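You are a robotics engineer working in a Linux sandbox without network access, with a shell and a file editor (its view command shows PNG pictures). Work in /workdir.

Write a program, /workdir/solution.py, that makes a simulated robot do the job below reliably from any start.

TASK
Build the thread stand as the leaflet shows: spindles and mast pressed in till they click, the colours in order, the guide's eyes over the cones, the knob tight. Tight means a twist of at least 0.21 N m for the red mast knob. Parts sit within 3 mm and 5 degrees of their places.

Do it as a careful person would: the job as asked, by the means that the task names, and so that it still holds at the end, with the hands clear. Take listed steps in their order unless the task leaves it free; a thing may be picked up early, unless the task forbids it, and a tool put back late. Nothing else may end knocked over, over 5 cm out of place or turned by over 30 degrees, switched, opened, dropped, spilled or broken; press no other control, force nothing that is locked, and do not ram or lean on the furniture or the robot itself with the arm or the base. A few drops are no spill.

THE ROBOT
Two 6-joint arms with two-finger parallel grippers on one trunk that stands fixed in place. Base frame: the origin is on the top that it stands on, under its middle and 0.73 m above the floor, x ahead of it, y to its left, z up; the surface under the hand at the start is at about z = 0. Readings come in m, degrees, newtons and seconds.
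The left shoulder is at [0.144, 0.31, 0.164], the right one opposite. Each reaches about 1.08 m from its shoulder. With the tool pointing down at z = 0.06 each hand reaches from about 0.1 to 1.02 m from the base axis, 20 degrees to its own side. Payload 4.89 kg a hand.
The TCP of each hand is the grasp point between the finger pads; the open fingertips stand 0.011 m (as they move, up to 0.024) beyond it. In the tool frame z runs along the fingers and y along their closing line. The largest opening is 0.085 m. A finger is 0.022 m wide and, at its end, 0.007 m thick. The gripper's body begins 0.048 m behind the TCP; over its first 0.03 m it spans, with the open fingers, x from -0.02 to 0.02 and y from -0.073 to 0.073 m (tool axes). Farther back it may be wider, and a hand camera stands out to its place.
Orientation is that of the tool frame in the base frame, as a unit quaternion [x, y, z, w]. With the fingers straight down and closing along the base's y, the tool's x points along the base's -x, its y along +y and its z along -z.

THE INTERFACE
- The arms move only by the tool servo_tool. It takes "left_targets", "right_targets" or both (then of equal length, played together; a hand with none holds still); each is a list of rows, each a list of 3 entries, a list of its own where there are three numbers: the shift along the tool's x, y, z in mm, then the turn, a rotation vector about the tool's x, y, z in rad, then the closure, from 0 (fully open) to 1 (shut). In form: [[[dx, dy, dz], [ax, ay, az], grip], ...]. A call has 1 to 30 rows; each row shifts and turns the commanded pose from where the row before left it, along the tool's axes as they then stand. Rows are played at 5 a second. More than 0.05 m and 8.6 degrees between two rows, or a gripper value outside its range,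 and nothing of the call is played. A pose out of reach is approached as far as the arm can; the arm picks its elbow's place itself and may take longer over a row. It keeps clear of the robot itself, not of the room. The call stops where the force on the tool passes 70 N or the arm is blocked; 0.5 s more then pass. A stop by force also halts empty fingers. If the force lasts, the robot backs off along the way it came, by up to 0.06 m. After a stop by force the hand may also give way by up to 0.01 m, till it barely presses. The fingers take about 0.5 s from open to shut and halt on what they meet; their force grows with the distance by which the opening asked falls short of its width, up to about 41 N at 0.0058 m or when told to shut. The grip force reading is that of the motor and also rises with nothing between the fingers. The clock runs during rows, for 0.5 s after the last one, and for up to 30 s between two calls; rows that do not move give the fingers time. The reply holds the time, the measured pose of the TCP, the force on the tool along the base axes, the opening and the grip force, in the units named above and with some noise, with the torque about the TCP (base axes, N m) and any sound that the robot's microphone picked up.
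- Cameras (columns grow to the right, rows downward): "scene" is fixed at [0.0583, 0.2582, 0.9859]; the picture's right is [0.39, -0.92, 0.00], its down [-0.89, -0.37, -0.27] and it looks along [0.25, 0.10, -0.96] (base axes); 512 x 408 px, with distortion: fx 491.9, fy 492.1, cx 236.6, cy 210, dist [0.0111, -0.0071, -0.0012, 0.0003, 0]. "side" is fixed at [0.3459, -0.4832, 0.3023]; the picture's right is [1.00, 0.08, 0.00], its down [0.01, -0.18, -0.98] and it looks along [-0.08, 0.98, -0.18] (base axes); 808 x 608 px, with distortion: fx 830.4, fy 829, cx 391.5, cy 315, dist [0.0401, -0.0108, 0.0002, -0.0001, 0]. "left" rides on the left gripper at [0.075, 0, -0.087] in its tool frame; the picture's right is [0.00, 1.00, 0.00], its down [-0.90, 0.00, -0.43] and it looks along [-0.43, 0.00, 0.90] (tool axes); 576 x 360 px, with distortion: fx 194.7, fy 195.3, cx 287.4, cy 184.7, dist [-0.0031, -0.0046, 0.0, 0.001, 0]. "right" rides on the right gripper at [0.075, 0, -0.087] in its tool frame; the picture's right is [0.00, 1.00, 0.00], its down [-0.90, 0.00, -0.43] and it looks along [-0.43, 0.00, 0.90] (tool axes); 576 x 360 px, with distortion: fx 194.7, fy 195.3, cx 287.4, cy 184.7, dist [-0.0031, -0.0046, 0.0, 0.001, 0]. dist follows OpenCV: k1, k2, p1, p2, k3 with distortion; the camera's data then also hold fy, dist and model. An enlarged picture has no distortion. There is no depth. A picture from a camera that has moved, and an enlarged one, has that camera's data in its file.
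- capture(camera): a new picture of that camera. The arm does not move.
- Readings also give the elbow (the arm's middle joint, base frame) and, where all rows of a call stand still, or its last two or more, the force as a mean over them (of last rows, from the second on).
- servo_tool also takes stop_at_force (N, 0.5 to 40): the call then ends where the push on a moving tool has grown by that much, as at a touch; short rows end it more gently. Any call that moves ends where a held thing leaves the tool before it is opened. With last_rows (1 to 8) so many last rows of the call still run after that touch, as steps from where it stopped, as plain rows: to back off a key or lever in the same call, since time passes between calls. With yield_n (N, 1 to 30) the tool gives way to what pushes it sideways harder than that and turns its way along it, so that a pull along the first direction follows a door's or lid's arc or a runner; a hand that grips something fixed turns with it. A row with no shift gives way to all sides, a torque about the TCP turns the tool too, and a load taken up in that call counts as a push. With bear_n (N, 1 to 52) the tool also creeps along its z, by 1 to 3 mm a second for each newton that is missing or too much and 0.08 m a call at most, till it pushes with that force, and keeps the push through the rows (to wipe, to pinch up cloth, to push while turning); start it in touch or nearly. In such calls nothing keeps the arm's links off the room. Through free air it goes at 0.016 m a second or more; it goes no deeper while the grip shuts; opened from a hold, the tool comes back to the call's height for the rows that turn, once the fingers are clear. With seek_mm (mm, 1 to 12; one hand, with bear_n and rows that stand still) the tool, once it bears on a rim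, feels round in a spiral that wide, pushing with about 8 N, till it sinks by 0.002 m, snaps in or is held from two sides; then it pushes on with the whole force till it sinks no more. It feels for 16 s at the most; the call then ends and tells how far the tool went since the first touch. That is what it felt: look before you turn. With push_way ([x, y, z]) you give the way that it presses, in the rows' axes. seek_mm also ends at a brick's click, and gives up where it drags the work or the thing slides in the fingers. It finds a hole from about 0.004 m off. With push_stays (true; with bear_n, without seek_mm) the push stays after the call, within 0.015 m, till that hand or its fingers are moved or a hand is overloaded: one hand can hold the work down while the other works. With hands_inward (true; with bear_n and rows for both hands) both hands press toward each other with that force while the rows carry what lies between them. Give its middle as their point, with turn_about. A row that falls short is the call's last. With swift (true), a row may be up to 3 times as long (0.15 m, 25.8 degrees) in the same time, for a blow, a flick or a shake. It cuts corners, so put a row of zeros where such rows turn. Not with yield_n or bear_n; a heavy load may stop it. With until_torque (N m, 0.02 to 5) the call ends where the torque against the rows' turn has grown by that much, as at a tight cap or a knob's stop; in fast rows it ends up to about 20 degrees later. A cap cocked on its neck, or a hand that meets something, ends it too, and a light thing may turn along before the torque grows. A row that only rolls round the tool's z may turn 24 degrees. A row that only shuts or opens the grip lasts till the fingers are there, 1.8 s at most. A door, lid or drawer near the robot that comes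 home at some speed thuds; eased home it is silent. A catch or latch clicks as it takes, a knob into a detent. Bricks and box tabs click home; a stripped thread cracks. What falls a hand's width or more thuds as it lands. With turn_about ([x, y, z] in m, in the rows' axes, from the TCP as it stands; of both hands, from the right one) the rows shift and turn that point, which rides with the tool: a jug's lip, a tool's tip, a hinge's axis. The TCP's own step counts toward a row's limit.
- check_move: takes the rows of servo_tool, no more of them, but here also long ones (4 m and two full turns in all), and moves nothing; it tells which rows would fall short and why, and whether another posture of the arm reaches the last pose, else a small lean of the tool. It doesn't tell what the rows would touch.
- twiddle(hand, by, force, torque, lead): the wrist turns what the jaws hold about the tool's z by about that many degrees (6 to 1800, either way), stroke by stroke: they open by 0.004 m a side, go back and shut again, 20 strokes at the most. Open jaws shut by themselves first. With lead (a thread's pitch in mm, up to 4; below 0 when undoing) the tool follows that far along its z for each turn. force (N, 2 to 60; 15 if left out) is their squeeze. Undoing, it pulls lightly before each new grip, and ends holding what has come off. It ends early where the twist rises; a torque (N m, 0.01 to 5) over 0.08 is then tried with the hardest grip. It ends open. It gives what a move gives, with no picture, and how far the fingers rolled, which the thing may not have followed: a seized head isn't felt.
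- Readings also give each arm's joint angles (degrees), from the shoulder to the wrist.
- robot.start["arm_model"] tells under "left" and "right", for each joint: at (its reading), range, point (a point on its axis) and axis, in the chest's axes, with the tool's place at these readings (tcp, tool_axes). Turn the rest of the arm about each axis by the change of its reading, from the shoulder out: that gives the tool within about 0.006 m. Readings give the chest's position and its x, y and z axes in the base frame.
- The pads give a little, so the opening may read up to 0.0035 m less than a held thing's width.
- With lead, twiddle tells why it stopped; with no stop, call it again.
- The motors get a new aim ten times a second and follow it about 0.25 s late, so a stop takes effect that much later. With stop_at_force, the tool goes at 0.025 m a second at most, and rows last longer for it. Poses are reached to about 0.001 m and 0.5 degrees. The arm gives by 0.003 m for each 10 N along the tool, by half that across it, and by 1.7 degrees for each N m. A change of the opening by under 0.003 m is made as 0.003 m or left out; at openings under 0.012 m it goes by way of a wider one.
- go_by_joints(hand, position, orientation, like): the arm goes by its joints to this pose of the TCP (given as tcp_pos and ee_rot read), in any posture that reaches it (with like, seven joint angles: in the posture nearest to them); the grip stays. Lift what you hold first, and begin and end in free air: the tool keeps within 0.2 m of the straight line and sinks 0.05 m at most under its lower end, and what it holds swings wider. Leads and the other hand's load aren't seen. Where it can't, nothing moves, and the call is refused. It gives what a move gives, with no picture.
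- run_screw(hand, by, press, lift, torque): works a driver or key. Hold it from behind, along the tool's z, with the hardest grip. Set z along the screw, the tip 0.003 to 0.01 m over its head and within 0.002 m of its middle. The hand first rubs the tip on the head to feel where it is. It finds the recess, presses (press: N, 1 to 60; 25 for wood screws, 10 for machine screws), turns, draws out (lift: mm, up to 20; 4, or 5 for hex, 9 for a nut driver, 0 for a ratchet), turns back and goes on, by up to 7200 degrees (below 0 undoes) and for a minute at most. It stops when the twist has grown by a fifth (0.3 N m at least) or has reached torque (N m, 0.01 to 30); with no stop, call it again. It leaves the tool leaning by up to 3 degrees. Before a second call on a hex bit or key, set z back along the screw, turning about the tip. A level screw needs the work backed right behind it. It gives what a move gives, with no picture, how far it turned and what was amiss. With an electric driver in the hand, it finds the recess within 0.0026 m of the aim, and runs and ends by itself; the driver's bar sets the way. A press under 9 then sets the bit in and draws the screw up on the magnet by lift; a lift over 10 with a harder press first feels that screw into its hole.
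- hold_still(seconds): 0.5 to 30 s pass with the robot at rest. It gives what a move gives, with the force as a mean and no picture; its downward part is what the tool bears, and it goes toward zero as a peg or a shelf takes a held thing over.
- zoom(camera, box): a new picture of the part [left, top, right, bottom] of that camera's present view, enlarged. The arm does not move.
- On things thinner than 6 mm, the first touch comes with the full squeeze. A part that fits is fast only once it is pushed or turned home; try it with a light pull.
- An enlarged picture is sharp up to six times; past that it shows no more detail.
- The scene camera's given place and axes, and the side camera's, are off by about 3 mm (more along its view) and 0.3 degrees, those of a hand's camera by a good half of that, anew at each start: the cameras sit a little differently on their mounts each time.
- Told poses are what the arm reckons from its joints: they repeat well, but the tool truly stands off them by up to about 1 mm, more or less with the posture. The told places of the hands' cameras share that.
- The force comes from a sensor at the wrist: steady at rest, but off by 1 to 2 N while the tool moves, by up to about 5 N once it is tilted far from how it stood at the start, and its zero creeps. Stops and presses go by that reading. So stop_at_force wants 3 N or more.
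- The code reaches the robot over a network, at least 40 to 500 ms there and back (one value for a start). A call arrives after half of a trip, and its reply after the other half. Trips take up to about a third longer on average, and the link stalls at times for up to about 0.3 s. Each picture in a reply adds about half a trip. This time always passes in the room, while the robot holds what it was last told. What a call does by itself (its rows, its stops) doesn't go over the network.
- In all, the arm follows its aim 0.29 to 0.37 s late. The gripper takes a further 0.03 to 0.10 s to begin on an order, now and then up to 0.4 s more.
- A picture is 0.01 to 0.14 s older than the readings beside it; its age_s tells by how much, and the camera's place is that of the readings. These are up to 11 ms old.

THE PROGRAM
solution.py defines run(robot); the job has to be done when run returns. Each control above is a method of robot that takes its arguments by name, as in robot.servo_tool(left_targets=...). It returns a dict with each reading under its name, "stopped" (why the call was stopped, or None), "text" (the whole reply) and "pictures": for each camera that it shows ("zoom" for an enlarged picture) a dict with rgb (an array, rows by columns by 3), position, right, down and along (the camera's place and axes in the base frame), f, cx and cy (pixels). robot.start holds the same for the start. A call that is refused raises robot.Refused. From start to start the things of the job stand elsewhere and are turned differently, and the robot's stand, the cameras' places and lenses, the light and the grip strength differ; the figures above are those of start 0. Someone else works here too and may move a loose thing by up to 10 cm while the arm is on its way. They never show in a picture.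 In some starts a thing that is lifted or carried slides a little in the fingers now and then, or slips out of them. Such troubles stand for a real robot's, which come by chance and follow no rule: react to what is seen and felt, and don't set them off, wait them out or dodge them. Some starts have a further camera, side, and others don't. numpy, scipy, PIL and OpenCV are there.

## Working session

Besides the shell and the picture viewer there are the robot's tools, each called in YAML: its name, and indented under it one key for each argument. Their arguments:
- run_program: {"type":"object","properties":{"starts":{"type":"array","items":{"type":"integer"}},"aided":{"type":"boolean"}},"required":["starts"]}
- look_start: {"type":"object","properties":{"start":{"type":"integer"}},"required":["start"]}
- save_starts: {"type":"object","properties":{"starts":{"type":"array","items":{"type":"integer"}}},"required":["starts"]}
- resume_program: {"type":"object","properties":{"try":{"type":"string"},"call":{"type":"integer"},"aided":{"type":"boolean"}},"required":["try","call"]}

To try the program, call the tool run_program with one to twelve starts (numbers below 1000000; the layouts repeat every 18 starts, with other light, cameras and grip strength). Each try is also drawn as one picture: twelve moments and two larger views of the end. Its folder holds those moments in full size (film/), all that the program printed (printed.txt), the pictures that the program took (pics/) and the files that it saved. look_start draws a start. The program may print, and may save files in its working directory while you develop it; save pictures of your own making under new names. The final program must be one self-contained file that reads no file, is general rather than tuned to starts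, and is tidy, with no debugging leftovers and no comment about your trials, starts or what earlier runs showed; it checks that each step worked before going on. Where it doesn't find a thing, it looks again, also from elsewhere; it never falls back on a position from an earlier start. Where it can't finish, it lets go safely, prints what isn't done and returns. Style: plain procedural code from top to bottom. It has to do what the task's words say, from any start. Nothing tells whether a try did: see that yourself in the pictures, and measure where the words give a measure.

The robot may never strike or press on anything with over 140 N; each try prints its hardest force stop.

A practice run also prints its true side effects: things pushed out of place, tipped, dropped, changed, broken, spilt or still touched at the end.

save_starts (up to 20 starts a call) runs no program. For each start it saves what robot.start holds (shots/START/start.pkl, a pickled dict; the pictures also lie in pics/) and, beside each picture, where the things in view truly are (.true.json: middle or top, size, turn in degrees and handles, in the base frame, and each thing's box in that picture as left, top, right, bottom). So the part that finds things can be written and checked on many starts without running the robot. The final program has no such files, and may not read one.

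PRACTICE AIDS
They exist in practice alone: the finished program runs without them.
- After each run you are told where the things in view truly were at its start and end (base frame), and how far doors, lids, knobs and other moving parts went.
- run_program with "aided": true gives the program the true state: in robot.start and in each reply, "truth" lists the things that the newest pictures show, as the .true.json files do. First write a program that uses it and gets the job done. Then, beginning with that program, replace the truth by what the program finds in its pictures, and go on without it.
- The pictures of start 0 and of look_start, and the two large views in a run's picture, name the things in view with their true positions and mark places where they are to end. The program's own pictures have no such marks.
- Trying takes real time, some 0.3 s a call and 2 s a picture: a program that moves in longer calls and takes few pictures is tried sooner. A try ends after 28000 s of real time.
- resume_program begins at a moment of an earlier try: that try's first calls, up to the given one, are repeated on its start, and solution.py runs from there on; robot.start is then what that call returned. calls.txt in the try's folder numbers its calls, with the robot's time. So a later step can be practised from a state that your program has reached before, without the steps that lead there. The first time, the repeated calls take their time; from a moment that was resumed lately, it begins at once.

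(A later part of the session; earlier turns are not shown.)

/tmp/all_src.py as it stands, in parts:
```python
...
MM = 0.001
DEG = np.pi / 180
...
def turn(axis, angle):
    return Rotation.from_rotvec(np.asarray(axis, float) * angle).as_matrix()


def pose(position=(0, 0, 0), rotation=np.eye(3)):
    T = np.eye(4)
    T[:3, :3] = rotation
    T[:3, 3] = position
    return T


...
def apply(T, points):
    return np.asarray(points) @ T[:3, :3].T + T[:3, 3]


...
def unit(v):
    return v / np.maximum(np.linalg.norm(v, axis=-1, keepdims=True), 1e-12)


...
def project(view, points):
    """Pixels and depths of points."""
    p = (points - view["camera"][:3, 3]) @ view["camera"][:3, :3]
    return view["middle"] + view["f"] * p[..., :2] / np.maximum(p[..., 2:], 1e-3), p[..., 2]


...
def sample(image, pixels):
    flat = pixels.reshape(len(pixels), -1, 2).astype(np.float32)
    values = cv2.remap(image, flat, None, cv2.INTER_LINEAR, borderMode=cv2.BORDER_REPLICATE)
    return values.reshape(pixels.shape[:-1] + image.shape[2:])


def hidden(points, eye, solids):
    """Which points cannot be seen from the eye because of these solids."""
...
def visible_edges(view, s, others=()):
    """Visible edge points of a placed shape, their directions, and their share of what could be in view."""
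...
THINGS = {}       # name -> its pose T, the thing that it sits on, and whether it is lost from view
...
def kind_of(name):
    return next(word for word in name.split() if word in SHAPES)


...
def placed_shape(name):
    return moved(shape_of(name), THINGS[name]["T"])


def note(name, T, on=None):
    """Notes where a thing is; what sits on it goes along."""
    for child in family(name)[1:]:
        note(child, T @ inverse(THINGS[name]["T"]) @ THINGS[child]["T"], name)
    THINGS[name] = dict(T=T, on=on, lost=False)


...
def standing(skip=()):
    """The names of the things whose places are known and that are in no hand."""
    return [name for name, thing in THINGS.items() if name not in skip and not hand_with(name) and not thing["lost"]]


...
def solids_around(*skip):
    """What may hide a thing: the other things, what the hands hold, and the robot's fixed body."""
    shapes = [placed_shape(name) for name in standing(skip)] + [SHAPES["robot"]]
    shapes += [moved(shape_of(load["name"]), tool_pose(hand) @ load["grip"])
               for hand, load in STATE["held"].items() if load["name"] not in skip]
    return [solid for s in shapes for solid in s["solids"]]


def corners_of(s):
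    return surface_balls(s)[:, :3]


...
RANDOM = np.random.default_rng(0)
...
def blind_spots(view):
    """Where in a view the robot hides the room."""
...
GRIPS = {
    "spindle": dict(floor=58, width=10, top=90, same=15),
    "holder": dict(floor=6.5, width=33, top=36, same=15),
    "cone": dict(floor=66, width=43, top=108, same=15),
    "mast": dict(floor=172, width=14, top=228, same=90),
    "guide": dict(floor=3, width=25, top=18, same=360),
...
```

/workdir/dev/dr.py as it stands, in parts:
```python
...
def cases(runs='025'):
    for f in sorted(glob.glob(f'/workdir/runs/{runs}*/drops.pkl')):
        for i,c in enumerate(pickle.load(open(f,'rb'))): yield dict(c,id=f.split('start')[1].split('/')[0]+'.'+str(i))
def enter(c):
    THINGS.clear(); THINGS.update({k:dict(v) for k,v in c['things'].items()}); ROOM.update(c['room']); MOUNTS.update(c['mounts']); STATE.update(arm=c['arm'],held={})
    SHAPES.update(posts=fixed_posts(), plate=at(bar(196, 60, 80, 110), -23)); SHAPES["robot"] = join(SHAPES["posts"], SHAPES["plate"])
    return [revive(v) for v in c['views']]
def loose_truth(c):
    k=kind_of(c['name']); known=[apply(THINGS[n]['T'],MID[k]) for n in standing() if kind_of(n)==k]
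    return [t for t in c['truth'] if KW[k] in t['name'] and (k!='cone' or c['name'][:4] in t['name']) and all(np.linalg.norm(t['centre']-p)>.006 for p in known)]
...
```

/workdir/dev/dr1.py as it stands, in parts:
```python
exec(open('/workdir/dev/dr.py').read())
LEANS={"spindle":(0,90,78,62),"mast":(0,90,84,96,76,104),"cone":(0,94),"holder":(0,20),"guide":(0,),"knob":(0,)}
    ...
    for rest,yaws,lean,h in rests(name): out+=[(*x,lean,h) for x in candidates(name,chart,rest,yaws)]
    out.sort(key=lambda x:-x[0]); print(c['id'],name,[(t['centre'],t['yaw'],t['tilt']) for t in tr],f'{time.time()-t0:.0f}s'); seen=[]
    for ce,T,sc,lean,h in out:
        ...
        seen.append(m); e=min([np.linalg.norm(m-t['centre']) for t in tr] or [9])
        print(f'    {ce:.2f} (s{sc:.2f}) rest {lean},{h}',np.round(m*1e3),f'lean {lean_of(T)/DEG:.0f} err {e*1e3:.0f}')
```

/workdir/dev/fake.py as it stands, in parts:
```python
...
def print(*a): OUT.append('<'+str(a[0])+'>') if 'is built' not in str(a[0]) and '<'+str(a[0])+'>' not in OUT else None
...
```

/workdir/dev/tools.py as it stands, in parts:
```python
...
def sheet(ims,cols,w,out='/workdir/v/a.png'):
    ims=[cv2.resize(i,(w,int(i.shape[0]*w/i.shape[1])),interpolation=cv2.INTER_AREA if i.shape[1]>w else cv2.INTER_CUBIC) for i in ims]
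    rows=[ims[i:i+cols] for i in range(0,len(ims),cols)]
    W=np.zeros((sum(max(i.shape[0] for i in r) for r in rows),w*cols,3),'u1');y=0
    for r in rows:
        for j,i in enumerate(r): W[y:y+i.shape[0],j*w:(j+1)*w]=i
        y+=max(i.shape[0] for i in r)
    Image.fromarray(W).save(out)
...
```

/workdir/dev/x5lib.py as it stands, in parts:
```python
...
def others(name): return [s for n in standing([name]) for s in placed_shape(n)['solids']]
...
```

```bash
cd /workdir; export OMP_NUM_THREADS=1 OPENBLAS_NUM_THREADS=1; cat > dev/dr2.py <<'EOF'
exec(open('/workdir/dev/dr.py').read())
def strange_edges(view):
    """A view's edges as complex numbers (twice the normal's angle), without those of the robot and the known things."""
    covered = blind_spots(view)
    known = np.zeros_like(covered)
    for name in standing():
        pixels, depth = project(view, corners_of(placed_shape(name)))
        if name in ("base", "rack"):
            pixels = project(view, visible_edges(view, placed_shape(name))[0])[0].astype(int)
            known[pixels[:, 1], pixels[:, 0]] = 1
        elif depth.min() > 0:
            cv2.fillConvexPoly(known, cv2.convexHull(pixels.clip(-9999,9999).astype(np.int32)), 1)
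    slope = ((view["gx"] + 1j * view["gy"]) ** 2).sum(2)
    slope *= (1 - (covered | cv2.dilate(known, np.ones((5, 5), np.uint8)))) / (np.abs(slope) + 6 * view["grain"] ** 2)
    field = cv2.GaussianBlur(np.dstack([slope.real, slope.imag, 1.0 - covered]), (0, 0), 1.2)
    field[[0, -1]], field[:, [0, -1]] = 0, 0
    return field.astype(np.float32)

def likely_rods(name, views, middle):
    length, radius = GRIPS[kind_of(name)]["top"] * MM, GRIPS[kind_of(name)]["width"] * MM / 2
    fields = [strange_edges(view) for view in views]
    points = middle * [1, 1, 0] + RANDOM.uniform((-0.22, -0.22, 0.004), (0.22, 0.22, 0.04+length / 2), (1000, 600, 3))
    edges = np.array([sample(field, project(view, points)[0]).reshape(-1, 3) @ [1, 1j, 0] for view, field in zip(views, fields)])
    best = np.argsort(-np.sort(np.abs(edges), 0)[:-1].sum(0))[:12000]
    points, spread = points.reshape(-1, 3)[best], 0
    for view, edge in zip(views, edges[:, best]):
        along = np.sqrt(-edge)
        normals = np.cross(unit(points - view["camera"][:3, 3]), np.c_[along.real, along.imag, 0 * along.real] @ view["camera"][:3, :3].T)
        spread = spread + normals[:, :, None] * normals[:, None]
    axes = np.linalg.eigh(spread)[1][:, :, 0]
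    def scores(points, axes):
        total, weight = 0, 0.5
        for view, field in zip(views, fields):
            line = points[:, None] + np.linspace(-0.47, 0.47, 20)[:, None] * length * axes[:, None]
            aside = radius * unit(np.cross(axes, points - view["camera"][:3, 3]))[:, None]
            way = unit(np.diff(project(view, line[:, 9:11])[0], axis=1)) @ [1, -1j]
            left, right = (sample(field, project(view, line + side * aside)[0]) for side in (-0.8, 0.8))
            total = total + np.minimum(*[-(side @ [1, 1j, 0] * way ** 2).real for side in (left, right)]).mean(1)
            weight = weight + left[..., 2].mean(1)
        low = points[:, 2] - np.abs(axes[:, 2]) * length / 2
        return total / weight - ((low < -0.004) | (low > 0.045))
    found = []
    score = scores(points, axes)
    for size in (4, 3, 2, 1.5, 1):
        keep = []
        for i in np.argsort(-score)[:3000]:
            if len(keep) < 30 and (not keep or np.linalg.norm(points[keep] - points[i], axis=1).min() > 0.02): keep.append(i)
        points, axes = np.repeat(points[keep], 150, 0), np.repeat(axes[keep], 150, 0)
        axes = unit(axes + RANDOM.normal(size=axes.shape) * size * MM / length)
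        points = points + (RANDOM.normal(size=axes.shape)*.6 + axes * RANDOM.normal(size=(len(axes), 1)) * length * 40) * size * MM
        score = scores(points, axes)
    keep=[]
    for i in np.argsort(-score):
        if len(keep) < 5 and (not keep or np.linalg.norm(points[keep] - points[i], axis=1).min() > 0.03): keep.append(i)
    return [(score[i], points[i], axes[i]) for i in keep], fields
if sys.argv[0].endswith('dr2.py'):
  ims=[]
  for c in cases():
    if c['id'] not in sys.argv: continue
    V=enter(c); name=c['name']; t0=time.time(); p=THINGS[name]['T'][:3,3]; tr=loose_truth(c)
    out,F=likely_rods(name,V[:4],p); print(c['id'],name,[(t['centre'],t['yaw'],t['tilt']) for t in tr],f'{time.time()-t0:.0f}s')
    for sc,m,a in out:
        e=min([np.linalg.norm(m-t['centre']) for t in tr] or [9])
        print(f'    {sc:.2f}',np.round(m*1e3),f'lean {np.arccos(abs(a[2]))/DEG:.0f} err {e*1e3:.0f}')
    ims+=[np.dstack([(np.hypot(f[...,0],f[...,1])*255).clip(0,255).astype('u1')]*3) for f in F[1:4]]
  sheet(ims[:9],3,500,f'/workdir/v/{sys.argv[1]}.png')
EOF
(python dev/dr2.py 13.0 13.1 13.6 15.2 > /tmp/a1.txt & python dev/dr2.py 16.1 16.2 17.0 17.2 17.7 > /tmp/a2.txt; wait); cat /tmp/a1.txt /tmp/a2.txt
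```

```text
13.0 spindle 1 [([0.234, 0.48, 0.079], -117.0, 0)] 1s
    0.57 [273. 315.   1.] lean 90 err 187
    0.46 [247. 331.   2.] lean 84 err 168
    0.42 [300. 296.   4.] lean 83 err 209
    0.41 [265. 578.  27.] lean 80 err 115
    0.39 [242. 339.  40.] lean 20 err 147
13.1 spindle 2 [([0.27, 0.583, 0.005], -97.0, 90), ([0.264, 0.469, 0.079], -91.0, 0)] 1s
    0.59 [275. 314.   5.] lean 89 err 172
    0.51 [270. 554.  51.] lean 62 err 54
    0.48 [249. 330.   4.] lean 81 err 158
    0.45 [219. 336.   3.] lean 88 err 159
    0.45 [163. 271.  40.] lean 29 err 226
13.6 mast [([0.28, 0.328, 0.114], -109.0, 0)] 1s
    0.38 [276. 555.  52.] lean 61 err 236
    0.38 [419. 236.  13.] lean 82 err 195
    0.37 [250. 545.  66.] lean 62 err 225
    0.36 [224. 532.  83.] lean 61 err 214
    0.36 [414. 269.   4.] lean 88 err 184
15.2 spindle 3 [([0.265, 0.384, 0.055], -93.0, 0), ([0.315, 0.385, 0.055], -106.0, 0), ([0.385, 0.387, 0.069], -78.0, 30)] 1s
    0.61 [ 61. 377.  70.] lean 41 err 204
    0.58 [ 69. 397.  47.] lean 36 err 196
    0.53 [ 40. 387.  49.] lean 41 err 225
    0.51 [144. 280.   1.] lean 87 err 169
    0.48 [169. 263.   2.] lean 86 err 163
16.1 spindle 2 [([0.218, 0.375, 0.055], -103.0, 0), ([0.245, 0.212, 0.021], -166.0, 90)] 1s
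    0.48 [245. 210.  19.] lean 69 err 3
    0.45 [139. 422.  27.] lean 52 err 96
    0.42 [139. 400.  47.] lean 52 err 83
    0.32 [241. 236.   5.] lean 81 err 29
    0.31 [234. 225.  42.] lean 55 err 27
16.2 spindle 3 [([0.218, 0.375, 0.055], -103.0, 0), ([0.245, 0.212, 0.021], -166.0, 90), ([0.371, 0.114, 0.012], -149.0, 94)] 1s
    0.47 [290. 277.   1.] lean 87 err 81
    0.38 [241. 211.  16.] lean 86 err 6
    0.36 [304. 246.  15.] lean 67 err 68
    0.34 [290. 292.  28.] lean 78 err 92
    0.33 [126.  41.  32.] lean 50 err 208
17.0 spindle 1 [([0.351, 0.342, 0.005], -146.0, 90)] 1s
    0.71 [351. 341.   3.] lean 86 err 2
    0.47 [360. 321.  43.] lean 24 err 45
    0.45 [334. 366.   5.] lean 87 err 30
    0.44 [341. 351.  40.] lean 41 err 37
    0.43 [370. 315.   2.] lean 86 err 33
17.2 spindle 3 [([0.351, 0.342, 0.005], -146.0, 90), ([0.288, 0.376, 0.005], -170.0, 90), ([0.379, 0.448, 0.039], -132.0, 90)] 1s
    0.70 [293. 378.   2.] lean 85 err 6
    0.58 [350. 343.   6.] lean 79 err 2
    0.57 [295. 592.   2.] lean 85 err 171
    0.57 [295. 410.  70.] lean 13 err 74
    0.56 [356. 518.   7.] lean 83 err 81
17.7 mast [([0.398, 0.382, 0.114], -96.0, 0)] 1s
    0.38 [440. 196.   5.] lean 88 err 219
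    0.37 [367. 434.  86.] lean 38 err 67
    0.36 [422. 272.   5.] lean 90 err 156
    0.35 [432. 229.   5.] lean 88 err 191
    0.33 [389. 282.  15.] lean 83 err 141
```

View /workdir/v/13.0.png

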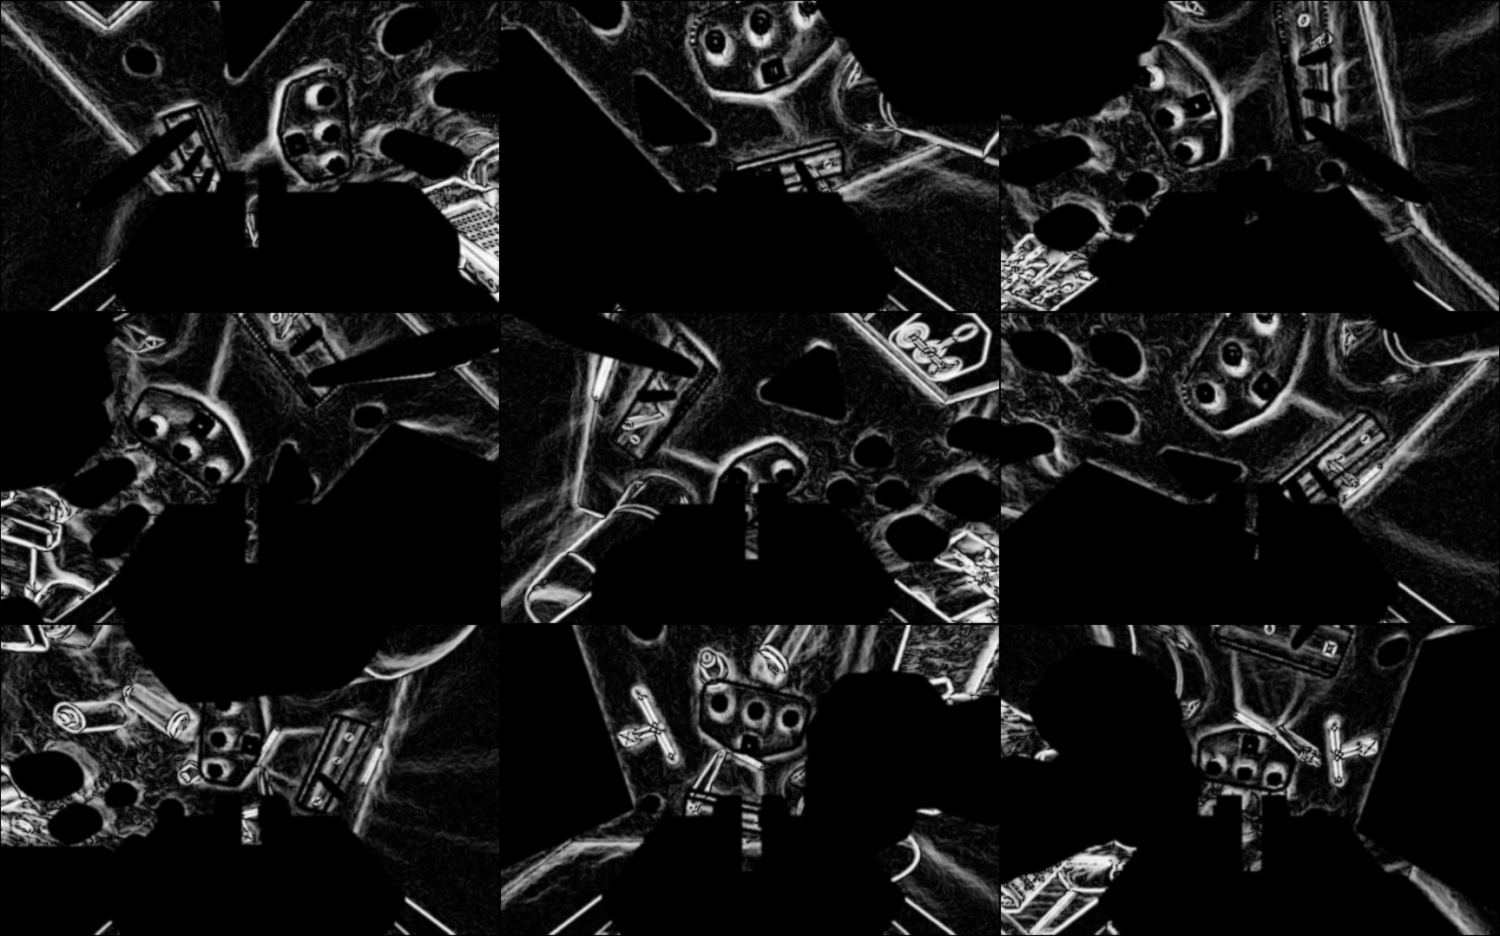

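```bash
cd /workdir; export OMP_NUM_THREADS=1 OPENBLAS_NUM_THREADS=1; python - <<'EOF'
s=open('dev/dr2.py').read()
a=s.index('    covered = blind_spots(view)'); b=s.index('    field = cv2.GaussianBlur(np.dstack')
s=s[:a]+'''    covered = blind_spots(view, solids_around("base", "rack"))
    known = np.zeros_like(covered)
    for name in {"base", "rack"} & set(standing()):
        pixels = project(view, visible_edges(view, placed_shape(name))[0])[0].astype(int)
        known[pixels[:, 1], pixels[:, 0]] = 1
    gx, gy = (g - cv2.GaussianBlur(g, (0, 0), HP) for g in (view["gx"], view["gy"]))
    slope = ((gx + 1j * gy) ** 2).sum(2)
    slope *= (1 - (covered | cv2.dilate(known, np.ones((5, 5), np.uint8)))) / (np.abs(slope) + KG * view["grain"] ** 2)
'''+s[b:]
s=s.replace('def strange_edges','''HP,KG=2.5,6
def blind_spots(view, solids=()):
    columns, rows = np.meshgrid(*[np.arange(0.5, n, 2) for n in view["size"]])
    rays = np.stack([columns - view["middle"][0], rows - view["middle"][1], 0 * rows + view["f"]], -1) / view["f"]
    covered = hidden(apply(view["camera"], rays.reshape(-1, 3)), view["camera"][:3, 3], view["hiders"] + list(solids))
    covered = cv2.resize(covered.reshape(rows.shape).astype(np.uint8), tuple(view["size"].tolist()))
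    return cv2.dilate(covered | view["mask"], np.ones((5, 5), np.uint8))
def strange_edges''',1)
s=s.replace("p=THINGS[name]['T'][:3,3]; tr=loose_truth(c)","p=THINGS[name]['T'][:3,3]; tr=loose_truth(c); others(c)")
s=s.replace("if sys.argv[0].endswith('dr2.py'):",'''def others(c):
    """notes the things that the experiment dropped earlier"""
    for i,t in enumerate(c['truth']):
        k=next((k for k in KW if KW[k] in t['name']),None)
        if k and k!=kind_of(c['name']) and all(np.linalg.norm(t['centre']-apply(THINGS[n]['T'],MID[k]))>.006 for n in standing() if kind_of(n)==k):
            R=turn(Z,t['yaw']*DEG)@turn(Y,t['tilt']*DEG); note(f'{k} x{i}',pose(t['centre']-R@MID[k],R))
if sys.argv[0].endswith('dr2.py'):''')
open('dev/dr2.py','w').write(s)
EOF
(python dev/dr2.py 13.0 13.1 13.6 15.2 > /tmp/a1.txt & python dev/dr2.py 16.1 16.2 17.0 17.2 17.7 > /tmp/a2.txt; wait); cat /tmp/a1.txt /tmp/a2.txt
```

```text
13.0 spindle 1 [([0.234, 0.48, 0.079], -117.0, 0)] 3s
    0.30 [279. 308.   4.] lean 86 err 193
    0.29 [190. 556.  28.] lean 47 err 102
    0.28 [236. 492.  54.] lean 18 err 27
    0.26 [159. 322.  16.] lean 81 err 186
    0.24 [201. 536.  47.] lean 52 err 72
13.1 spindle 2 [([0.27, 0.583, 0.005], -97.0, 90), ([0.264, 0.469, 0.079], -91.0, 0)] 2s
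    0.50 [261. 559.  40.] lean 58 err 43
    0.37 [241. 573.  23.] lean 54 err 36
    0.37 [283. 540.  65.] lean 52 err 75
    0.33 [383. 286.  -3.] lean 90 err 234
    0.29 [313. 497.  40.] lean 52 err 68
13.6 mast [([0.28, 0.328, 0.114], -109.0, 0)] 3s
    0.44 [256. 518.  88.] lean 39 err 193
    0.41 [164. 187. 104.] lean 20 err 183
    0.37 [248. 500. 111.] lean 39 err 175
    0.33 [164. 198. 132.] lean 20 err 175
    0.32 [224. 523.  86.] lean 40 err 205
15.2 spindle 3 [([0.265, 0.384, 0.055], -93.0, 0), ([0.315, 0.385, 0.055], -106.0, 0), ([0.385, 0.387, 0.069], -78.0, 30)] 2s
    0.29 [147. 276.   3.] lean 87 err 169
    0.28 [191. 247.   6.] lean 88 err 163
    0.27 [140. 268.  35.] lean 89 err 171
    0.26 [218. 231.   5.] lean 86 err 168
    0.26 [362. 211.  30.] lean 41 err 181
16.1 spindle 2 [([0.218, 0.375, 0.055], -103.0, 0), ([0.245, 0.212, 0.021], -166.0, 90)] 3s
    0.44 [244. 210.  22.] lean 87 err 3
    0.33 [236. 422.  32.] lean 36 err 56
    0.30 [254. 180.  14.] lean 80 err 34
    0.27 [227. 403.  55.] lean 40 err 30
    0.27 [231. 233.  42.] lean 58 err 33
16.2 spindle 3 [([0.218, 0.375, 0.055], -103.0, 0), ([0.245, 0.212, 0.021], -166.0, 90), ([0.371, 0.114, 0.012], -149.0, 94)] 3s
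    0.38 [332. 218.   7.] lean 88 err 88
    0.31 [289. 277.   6.] lean 81 err 80
    0.31 [330. 182.   5.] lean 87 err 80
    0.29 [376. 125.  21.] lean 57 err 15
    0.28 [333. 248.   9.] lean 87 err 96
17.0 spindle 1 [([0.351, 0.342, 0.005], -146.0, 90)] 2s
    0.69 [350. 342.   1.] lean 87 err 4
    0.53 [355. 321.  34.] lean 34 err 36
    0.45 [372. 320.   2.] lean 88 err 30
    0.44 [342. 330.  60.] lean 38 err 57
    0.42 [334. 367.   4.] lean 87 err 30
17.2 spindle 3 [([0.351, 0.342, 0.005], -146.0, 90), ([0.288, 0.376, 0.005], -170.0, 90), ([0.379, 0.448, 0.039], -132.0, 90)] 2s
    0.60 [292. 376.   2.] lean 86 err 5
    0.60 [368. 457.  34.] lean 36 err 15
    0.57 [350. 340.   7.] lean 86 err 3
    0.51 [360. 463.  64.] lean 36 err 35
    0.50 [351. 348.  36.] lean 37 err 32
17.7 mast [([0.398, 0.382, 0.114], -96.0, 0)] 2s
    0.32 [365. 432.  89.] lean 39 err 65
    0.30 [361. 309. 111.] lean 5 err 82
    0.27 [383. 292.   0.] lean 90 err 146
    0.27 [359. 307. 141.] lean 6 err 89
    0.27 [371. 413. 115.] lean 39 err 41
```

View /workdir/v/13.0.png

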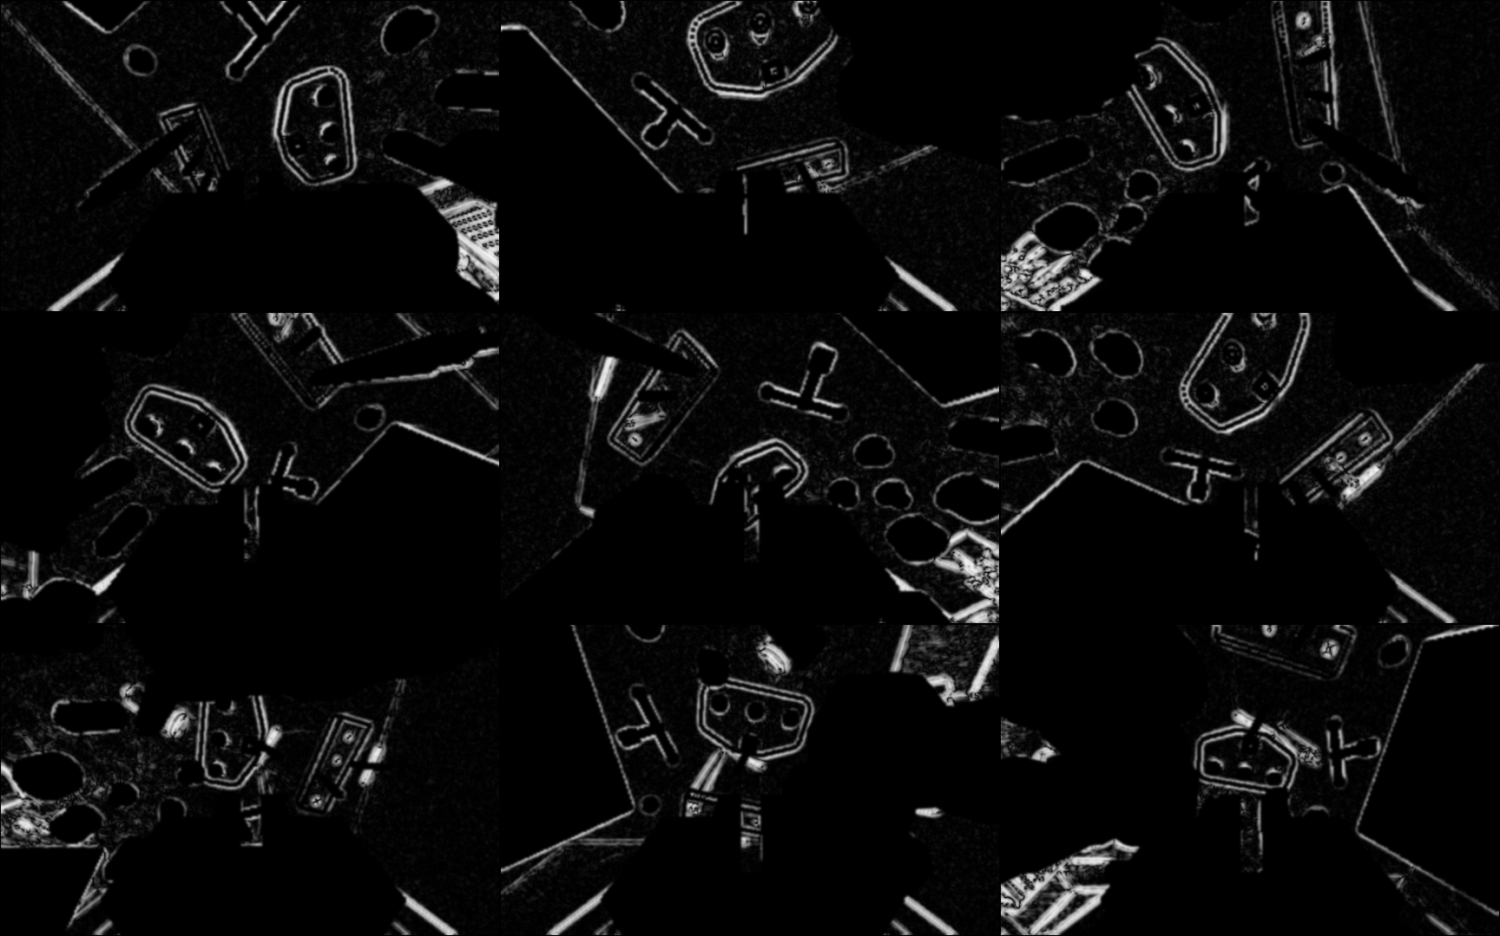

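```bash
cd /workdir; export OMP_NUM_THREADS=1 OPENBLAS_NUM_THREADS=1; python - <<'EOF'
s=open('dev/dr2.py').read()
a=s.index('    gx, gy = (g -'); b=s.index('    field = cv2.GaussianBlur(np.dstack')
s=s[:a]+'''    slope = ((view["gx"] + 1j * view["gy"]) ** 2).sum(2)
    sharp = cv2.morphologyEx(np.sqrt(np.abs(slope)), cv2.MORPH_TOPHAT, np.ones((7, 7), np.uint8)) ** 2
    slope *= (1 - (covered | cv2.dilate(known, np.ones((5, 5), np.uint8)))) * sharp / (sharp + KG * view["grain"] ** 2) / (np.abs(slope) + 1e-6)
'''+s[b:]
s=s.replace('HP,KG=2.5,6','HP,KG=2.5,4')
open('dev/dr2.py','w').write(s)
EOF
(python dev/dr2.py 13.0 13.1 13.6 15.2 > /tmp/a1.txt & python dev/dr2.py 17.2 17.7 16.2 16.1 17.0 > /tmp/a2.txt; wait); cat /tmp/a1.txt /tmp/a2.txt | cut -c1-150
```

```text
13.0 spindle 1 [([0.234, 0.48, 0.079], -117.0, 0)] 3s
    0.30 [189. 572.  34.] lean 50 err 112
    0.29 [284. 584.  17.] lean 63 err 131
    0.29 [234. 492.  62.] lean 15 err 20
    0.29 [512. 579.  13.] lean 69 err 302
    0.28 [390. 594.   0.] lean 85 err 209
13.1 spindle 2 [([0.27, 0.583, 0.005], -97.0, 90), ([0.264, 0.469, 0.079], -91.0, 0)] 2s
    0.44 [272. 558.  44.] lean 55 err 46
    0.31 [241. 570.  32.] lean 56 err 42
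    0.30 [289. 542.  65.] lean 55 err 75
    0.29 [280. 309.   3.] lean 90 err 178
    0.26 [258. 535.  68.] lean 49 err 68
13.6 mast [([0.28, 0.328, 0.114], -109.0, 0)] 2s
    0.38 [270. 528.  85.] lean 42 err 202
    0.35 [260. 510. 107.] lean 42 err 183
    0.34 [228. 534.  81.] lean 42 err 215
    0.33 [166. 186. 104.] lean 19 err 182
    0.33 [219. 514. 106.] lean 41 err 196
15.2 spindle 3 [([0.265, 0.384, 0.055], -93.0, 0), ([0.315, 0.385, 0.055], -106.0, 0), ([0.385, 0.387, 0.069], -78.0, 30)] 3s
    0.31 [143. 445.  -3.] lean 90 err 148
    0.30 [143. 279.   0.] lean 88 err 170
    0.29 [199. 244.   2.] lean 87 err 164
    0.28 [173. 260.   0.] lean 88 err 164
    0.27 [141. 417.  12.] lean 73 err 136
16.1 spindle 2 [([0.218, 0.375, 0.055], -103.0, 0), ([0.245, 0.212, 0.021], -166.0, 90)] 3s
    0.42 [244. 210.  23.] lean 88 err 3
    0.36 [235. 418.  35.] lean 33 err 51
    0.28 [242. 232.   3.] lean 87 err 27
    0.26 [250. 180.  25.] lean 83 err 32
    0.25 [228. 400.  57.] lean 51 err 27
16.2 spindle 3 [([0.218, 0.375, 0.055], -103.0, 0), ([0.245, 0.212, 0.021], -166.0, 90), ([0.371, 0.114, 0.012], -149.0, 94)] 3s
    0.37 [289. 279.   1.] lean 87 err 82
    0.34 [243. 211.  12.] lean 79 err 10
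    0.33 [376. 128.  27.] lean 52 err 21
    0.31 [249. 236.  32.] lean 38 err 27
    0.31 [302. 258.  20.] lean 76 err 73
17.0 spindle 1 [([0.351, 0.342, 0.005], -146.0, 90)] 2s
    0.63 [352. 341.   1.] lean 88 err 4
    0.42 [334. 366.   1.] lean 89 err 29
    0.38 [361. 328.  26.] lean 90 err 28
    0.38 [337. 352.  32.] lean 40 err 32
    0.38 [371. 312.   3.] lean 81 err 37
17.2 spindle 3 [([0.351, 0.342, 0.005], -146.0, 90), ([0.288, 0.376, 0.005], -170.0, 90), ([0.379, 0.448, 0.039], -132.0, 90)] 2s
    0.64 [293. 377.   0.] lean 86 err 7
    0.57 [351. 341.   9.] lean 83 err 5
    0.52 [374. 456.  27.] lean 51 err 15
    0.52 [248. 592.   1.] lean 88 err 198
    0.50 [294. 392.  34.] lean 35 err 34
17.7 mast [([0.398, 0.382, 0.114], -96.0, 0)] 2s
    0.28 [363. 313. 112.] lean 6 err 77
    0.28 [344. 340.  97.] lean 28 err 70
    0.26 [377. 314.   4.] lean 86 err 131
    0.25 [390. 286.  13.] lean 82 err 140
    0.24 [357. 307. 142.] lean 3 err 90
```

View /workdir/v/17.2.png

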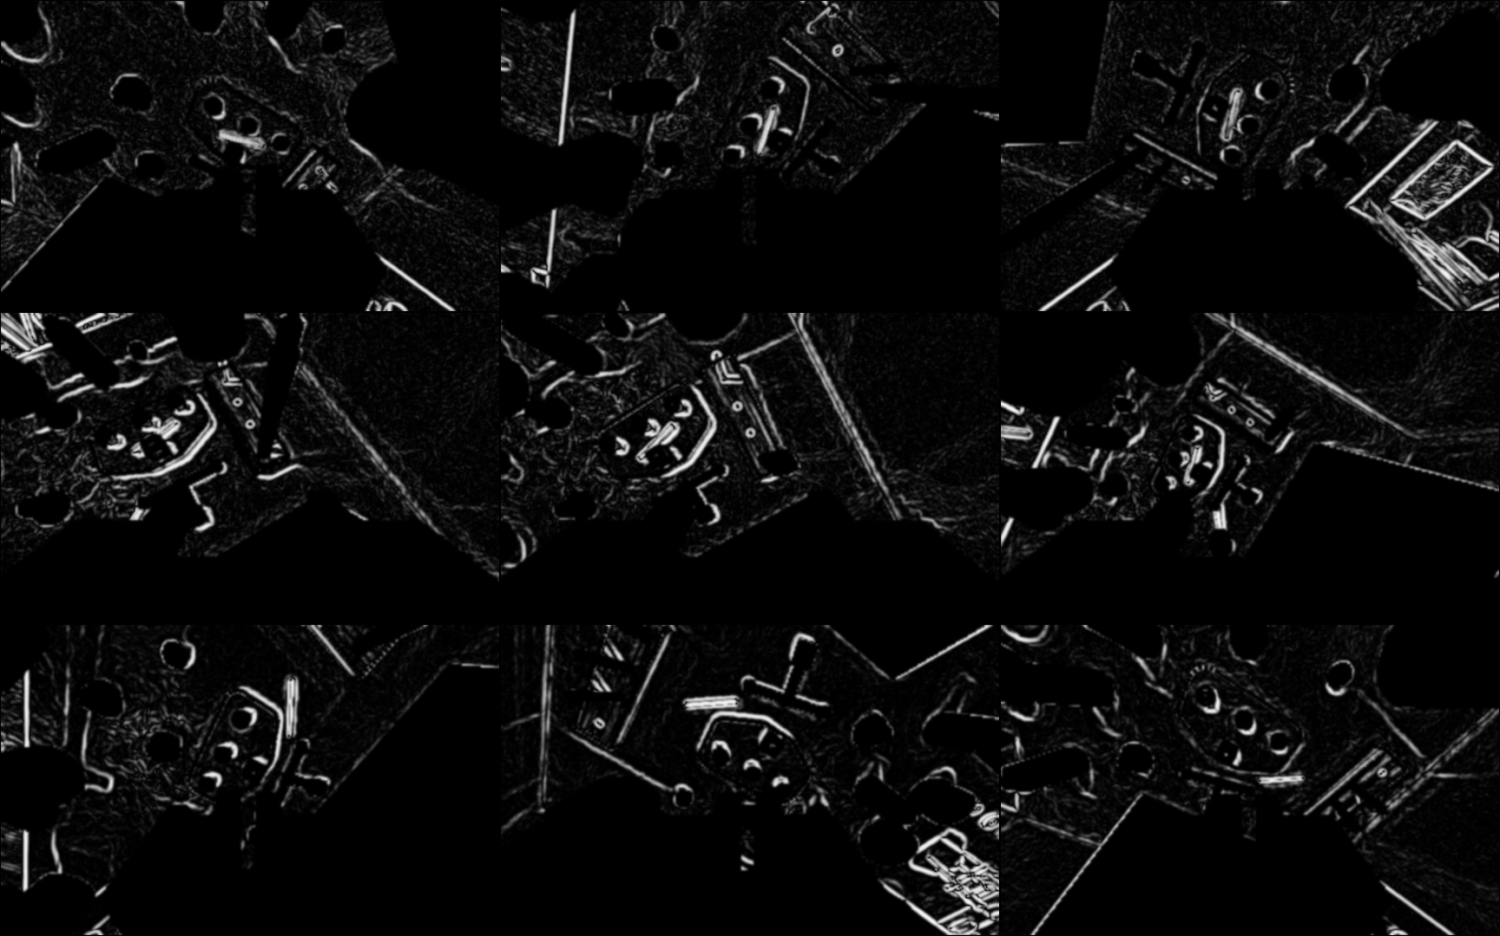

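```bash
cd /workdir; export OMP_NUM_THREADS=1 OPENBLAS_NUM_THREADS=1; python - <<'EOF'
s=open('dev/dr2.py').read()
s=s.replace('''    found = []
''','''    for t in tr:
        a=np.arange(360)*DEG; A=np.c_[np.sin(t['tilt']*DEG)*np.cos(a),np.sin(t['tilt']*DEG)*np.sin(a),np.cos(t['tilt']*DEG)+0*a]
        print('  truth',t['centre'],round(scores(np.tile(t['centre'],(360,1)),A).max(),2), end='')
    print()
''')
s=s.replace("for sc,m,a in out:","for sc,m,a in out[:2]:").replace("print(c['id'],name,[(t['centre'],t['yaw'],t['tilt']) for t in tr],","print(c['id'],name,")
s=s.replace("if c['id'] not in sys.argv: continue","if c['id'] not in sys.argv: continue")
open('dev/dr2.py','w').write(s)
EOF
(python dev/dr2.py 13.6 13.0 13.1  15.2 > /tmp/a1.txt & python dev/dr2.py 17.2 17.7 16.2 16.1 17.0 > /tmp/a2.txt; wait); cat /tmp/a1.txt /tmp/a2.txt | cut -c1-150; python dev/dr.py 17.7 15.2 13.0 >/dev/null
```

```text
  truth [0.234, 0.48, 0.079] 0.24
13.0 spindle 1 3s
    0.30 [189. 572.  34.] lean 50 err 112
    0.29 [284. 584.  17.] lean 63 err 131
  truth [0.27, 0.583, 0.005] 0.48  truth [0.264, 0.469, 0.079] 0.21
13.1 spindle 2 2s
    0.44 [272. 558.  44.] lean 55 err 46
    0.31 [241. 570.  32.] lean 56 err 42
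  truth [0.28, 0.328, 0.114] 0.1
13.6 mast 2s
    0.38 [270. 528.  85.] lean 42 err 202
    0.35 [260. 510. 107.] lean 42 err 183
  truth [0.265, 0.384, 0.055] 0.12  truth [0.315, 0.385, 0.055] 0.05  truth [0.385, 0.387, 0.069] 0.14
15.2 spindle 3 3s
    0.31 [143. 445.  -3.] lean 90 err 148
    0.30 [143. 279.   0.] lean 88 err 170
  truth [0.218, 0.375, 0.055] 0.02  truth [0.245, 0.212, 0.021] 0.39
16.1 spindle 2 3s
    0.42 [244. 210.  23.] lean 88 err 3
    0.36 [235. 418.  35.] lean 33 err 51
  truth [0.218, 0.375, 0.055] -0.0  truth [0.245, 0.212, 0.021] 0.29  truth [0.371, 0.114, 0.012] 0.28
16.2 spindle 3 3s
    0.37 [289. 279.   1.] lean 87 err 82
    0.34 [243. 211.  12.] lean 79 err 10
  truth [0.351, 0.342, 0.005] 0.58
17.0 spindle 1 2s
    0.63 [352. 341.   1.] lean 88 err 4
    0.42 [334. 366.   1.] lean 89 err 29
  truth [0.351, 0.342, 0.005] 0.6  truth [0.288, 0.376, 0.005] 0.54  truth [0.379, 0.448, 0.039] 0.43
17.2 spindle 3 2s
    0.64 [293. 377.   0.] lean 86 err 7
    0.57 [351. 341.   9.] lean 83 err 5
  truth [0.398, 0.382, 0.114] 0.05
17.7 mast 2s
    0.28 [363. 313. 112.] lean 6 err 77
    0.28 [344. 340.  97.] lean 28 err 70
```

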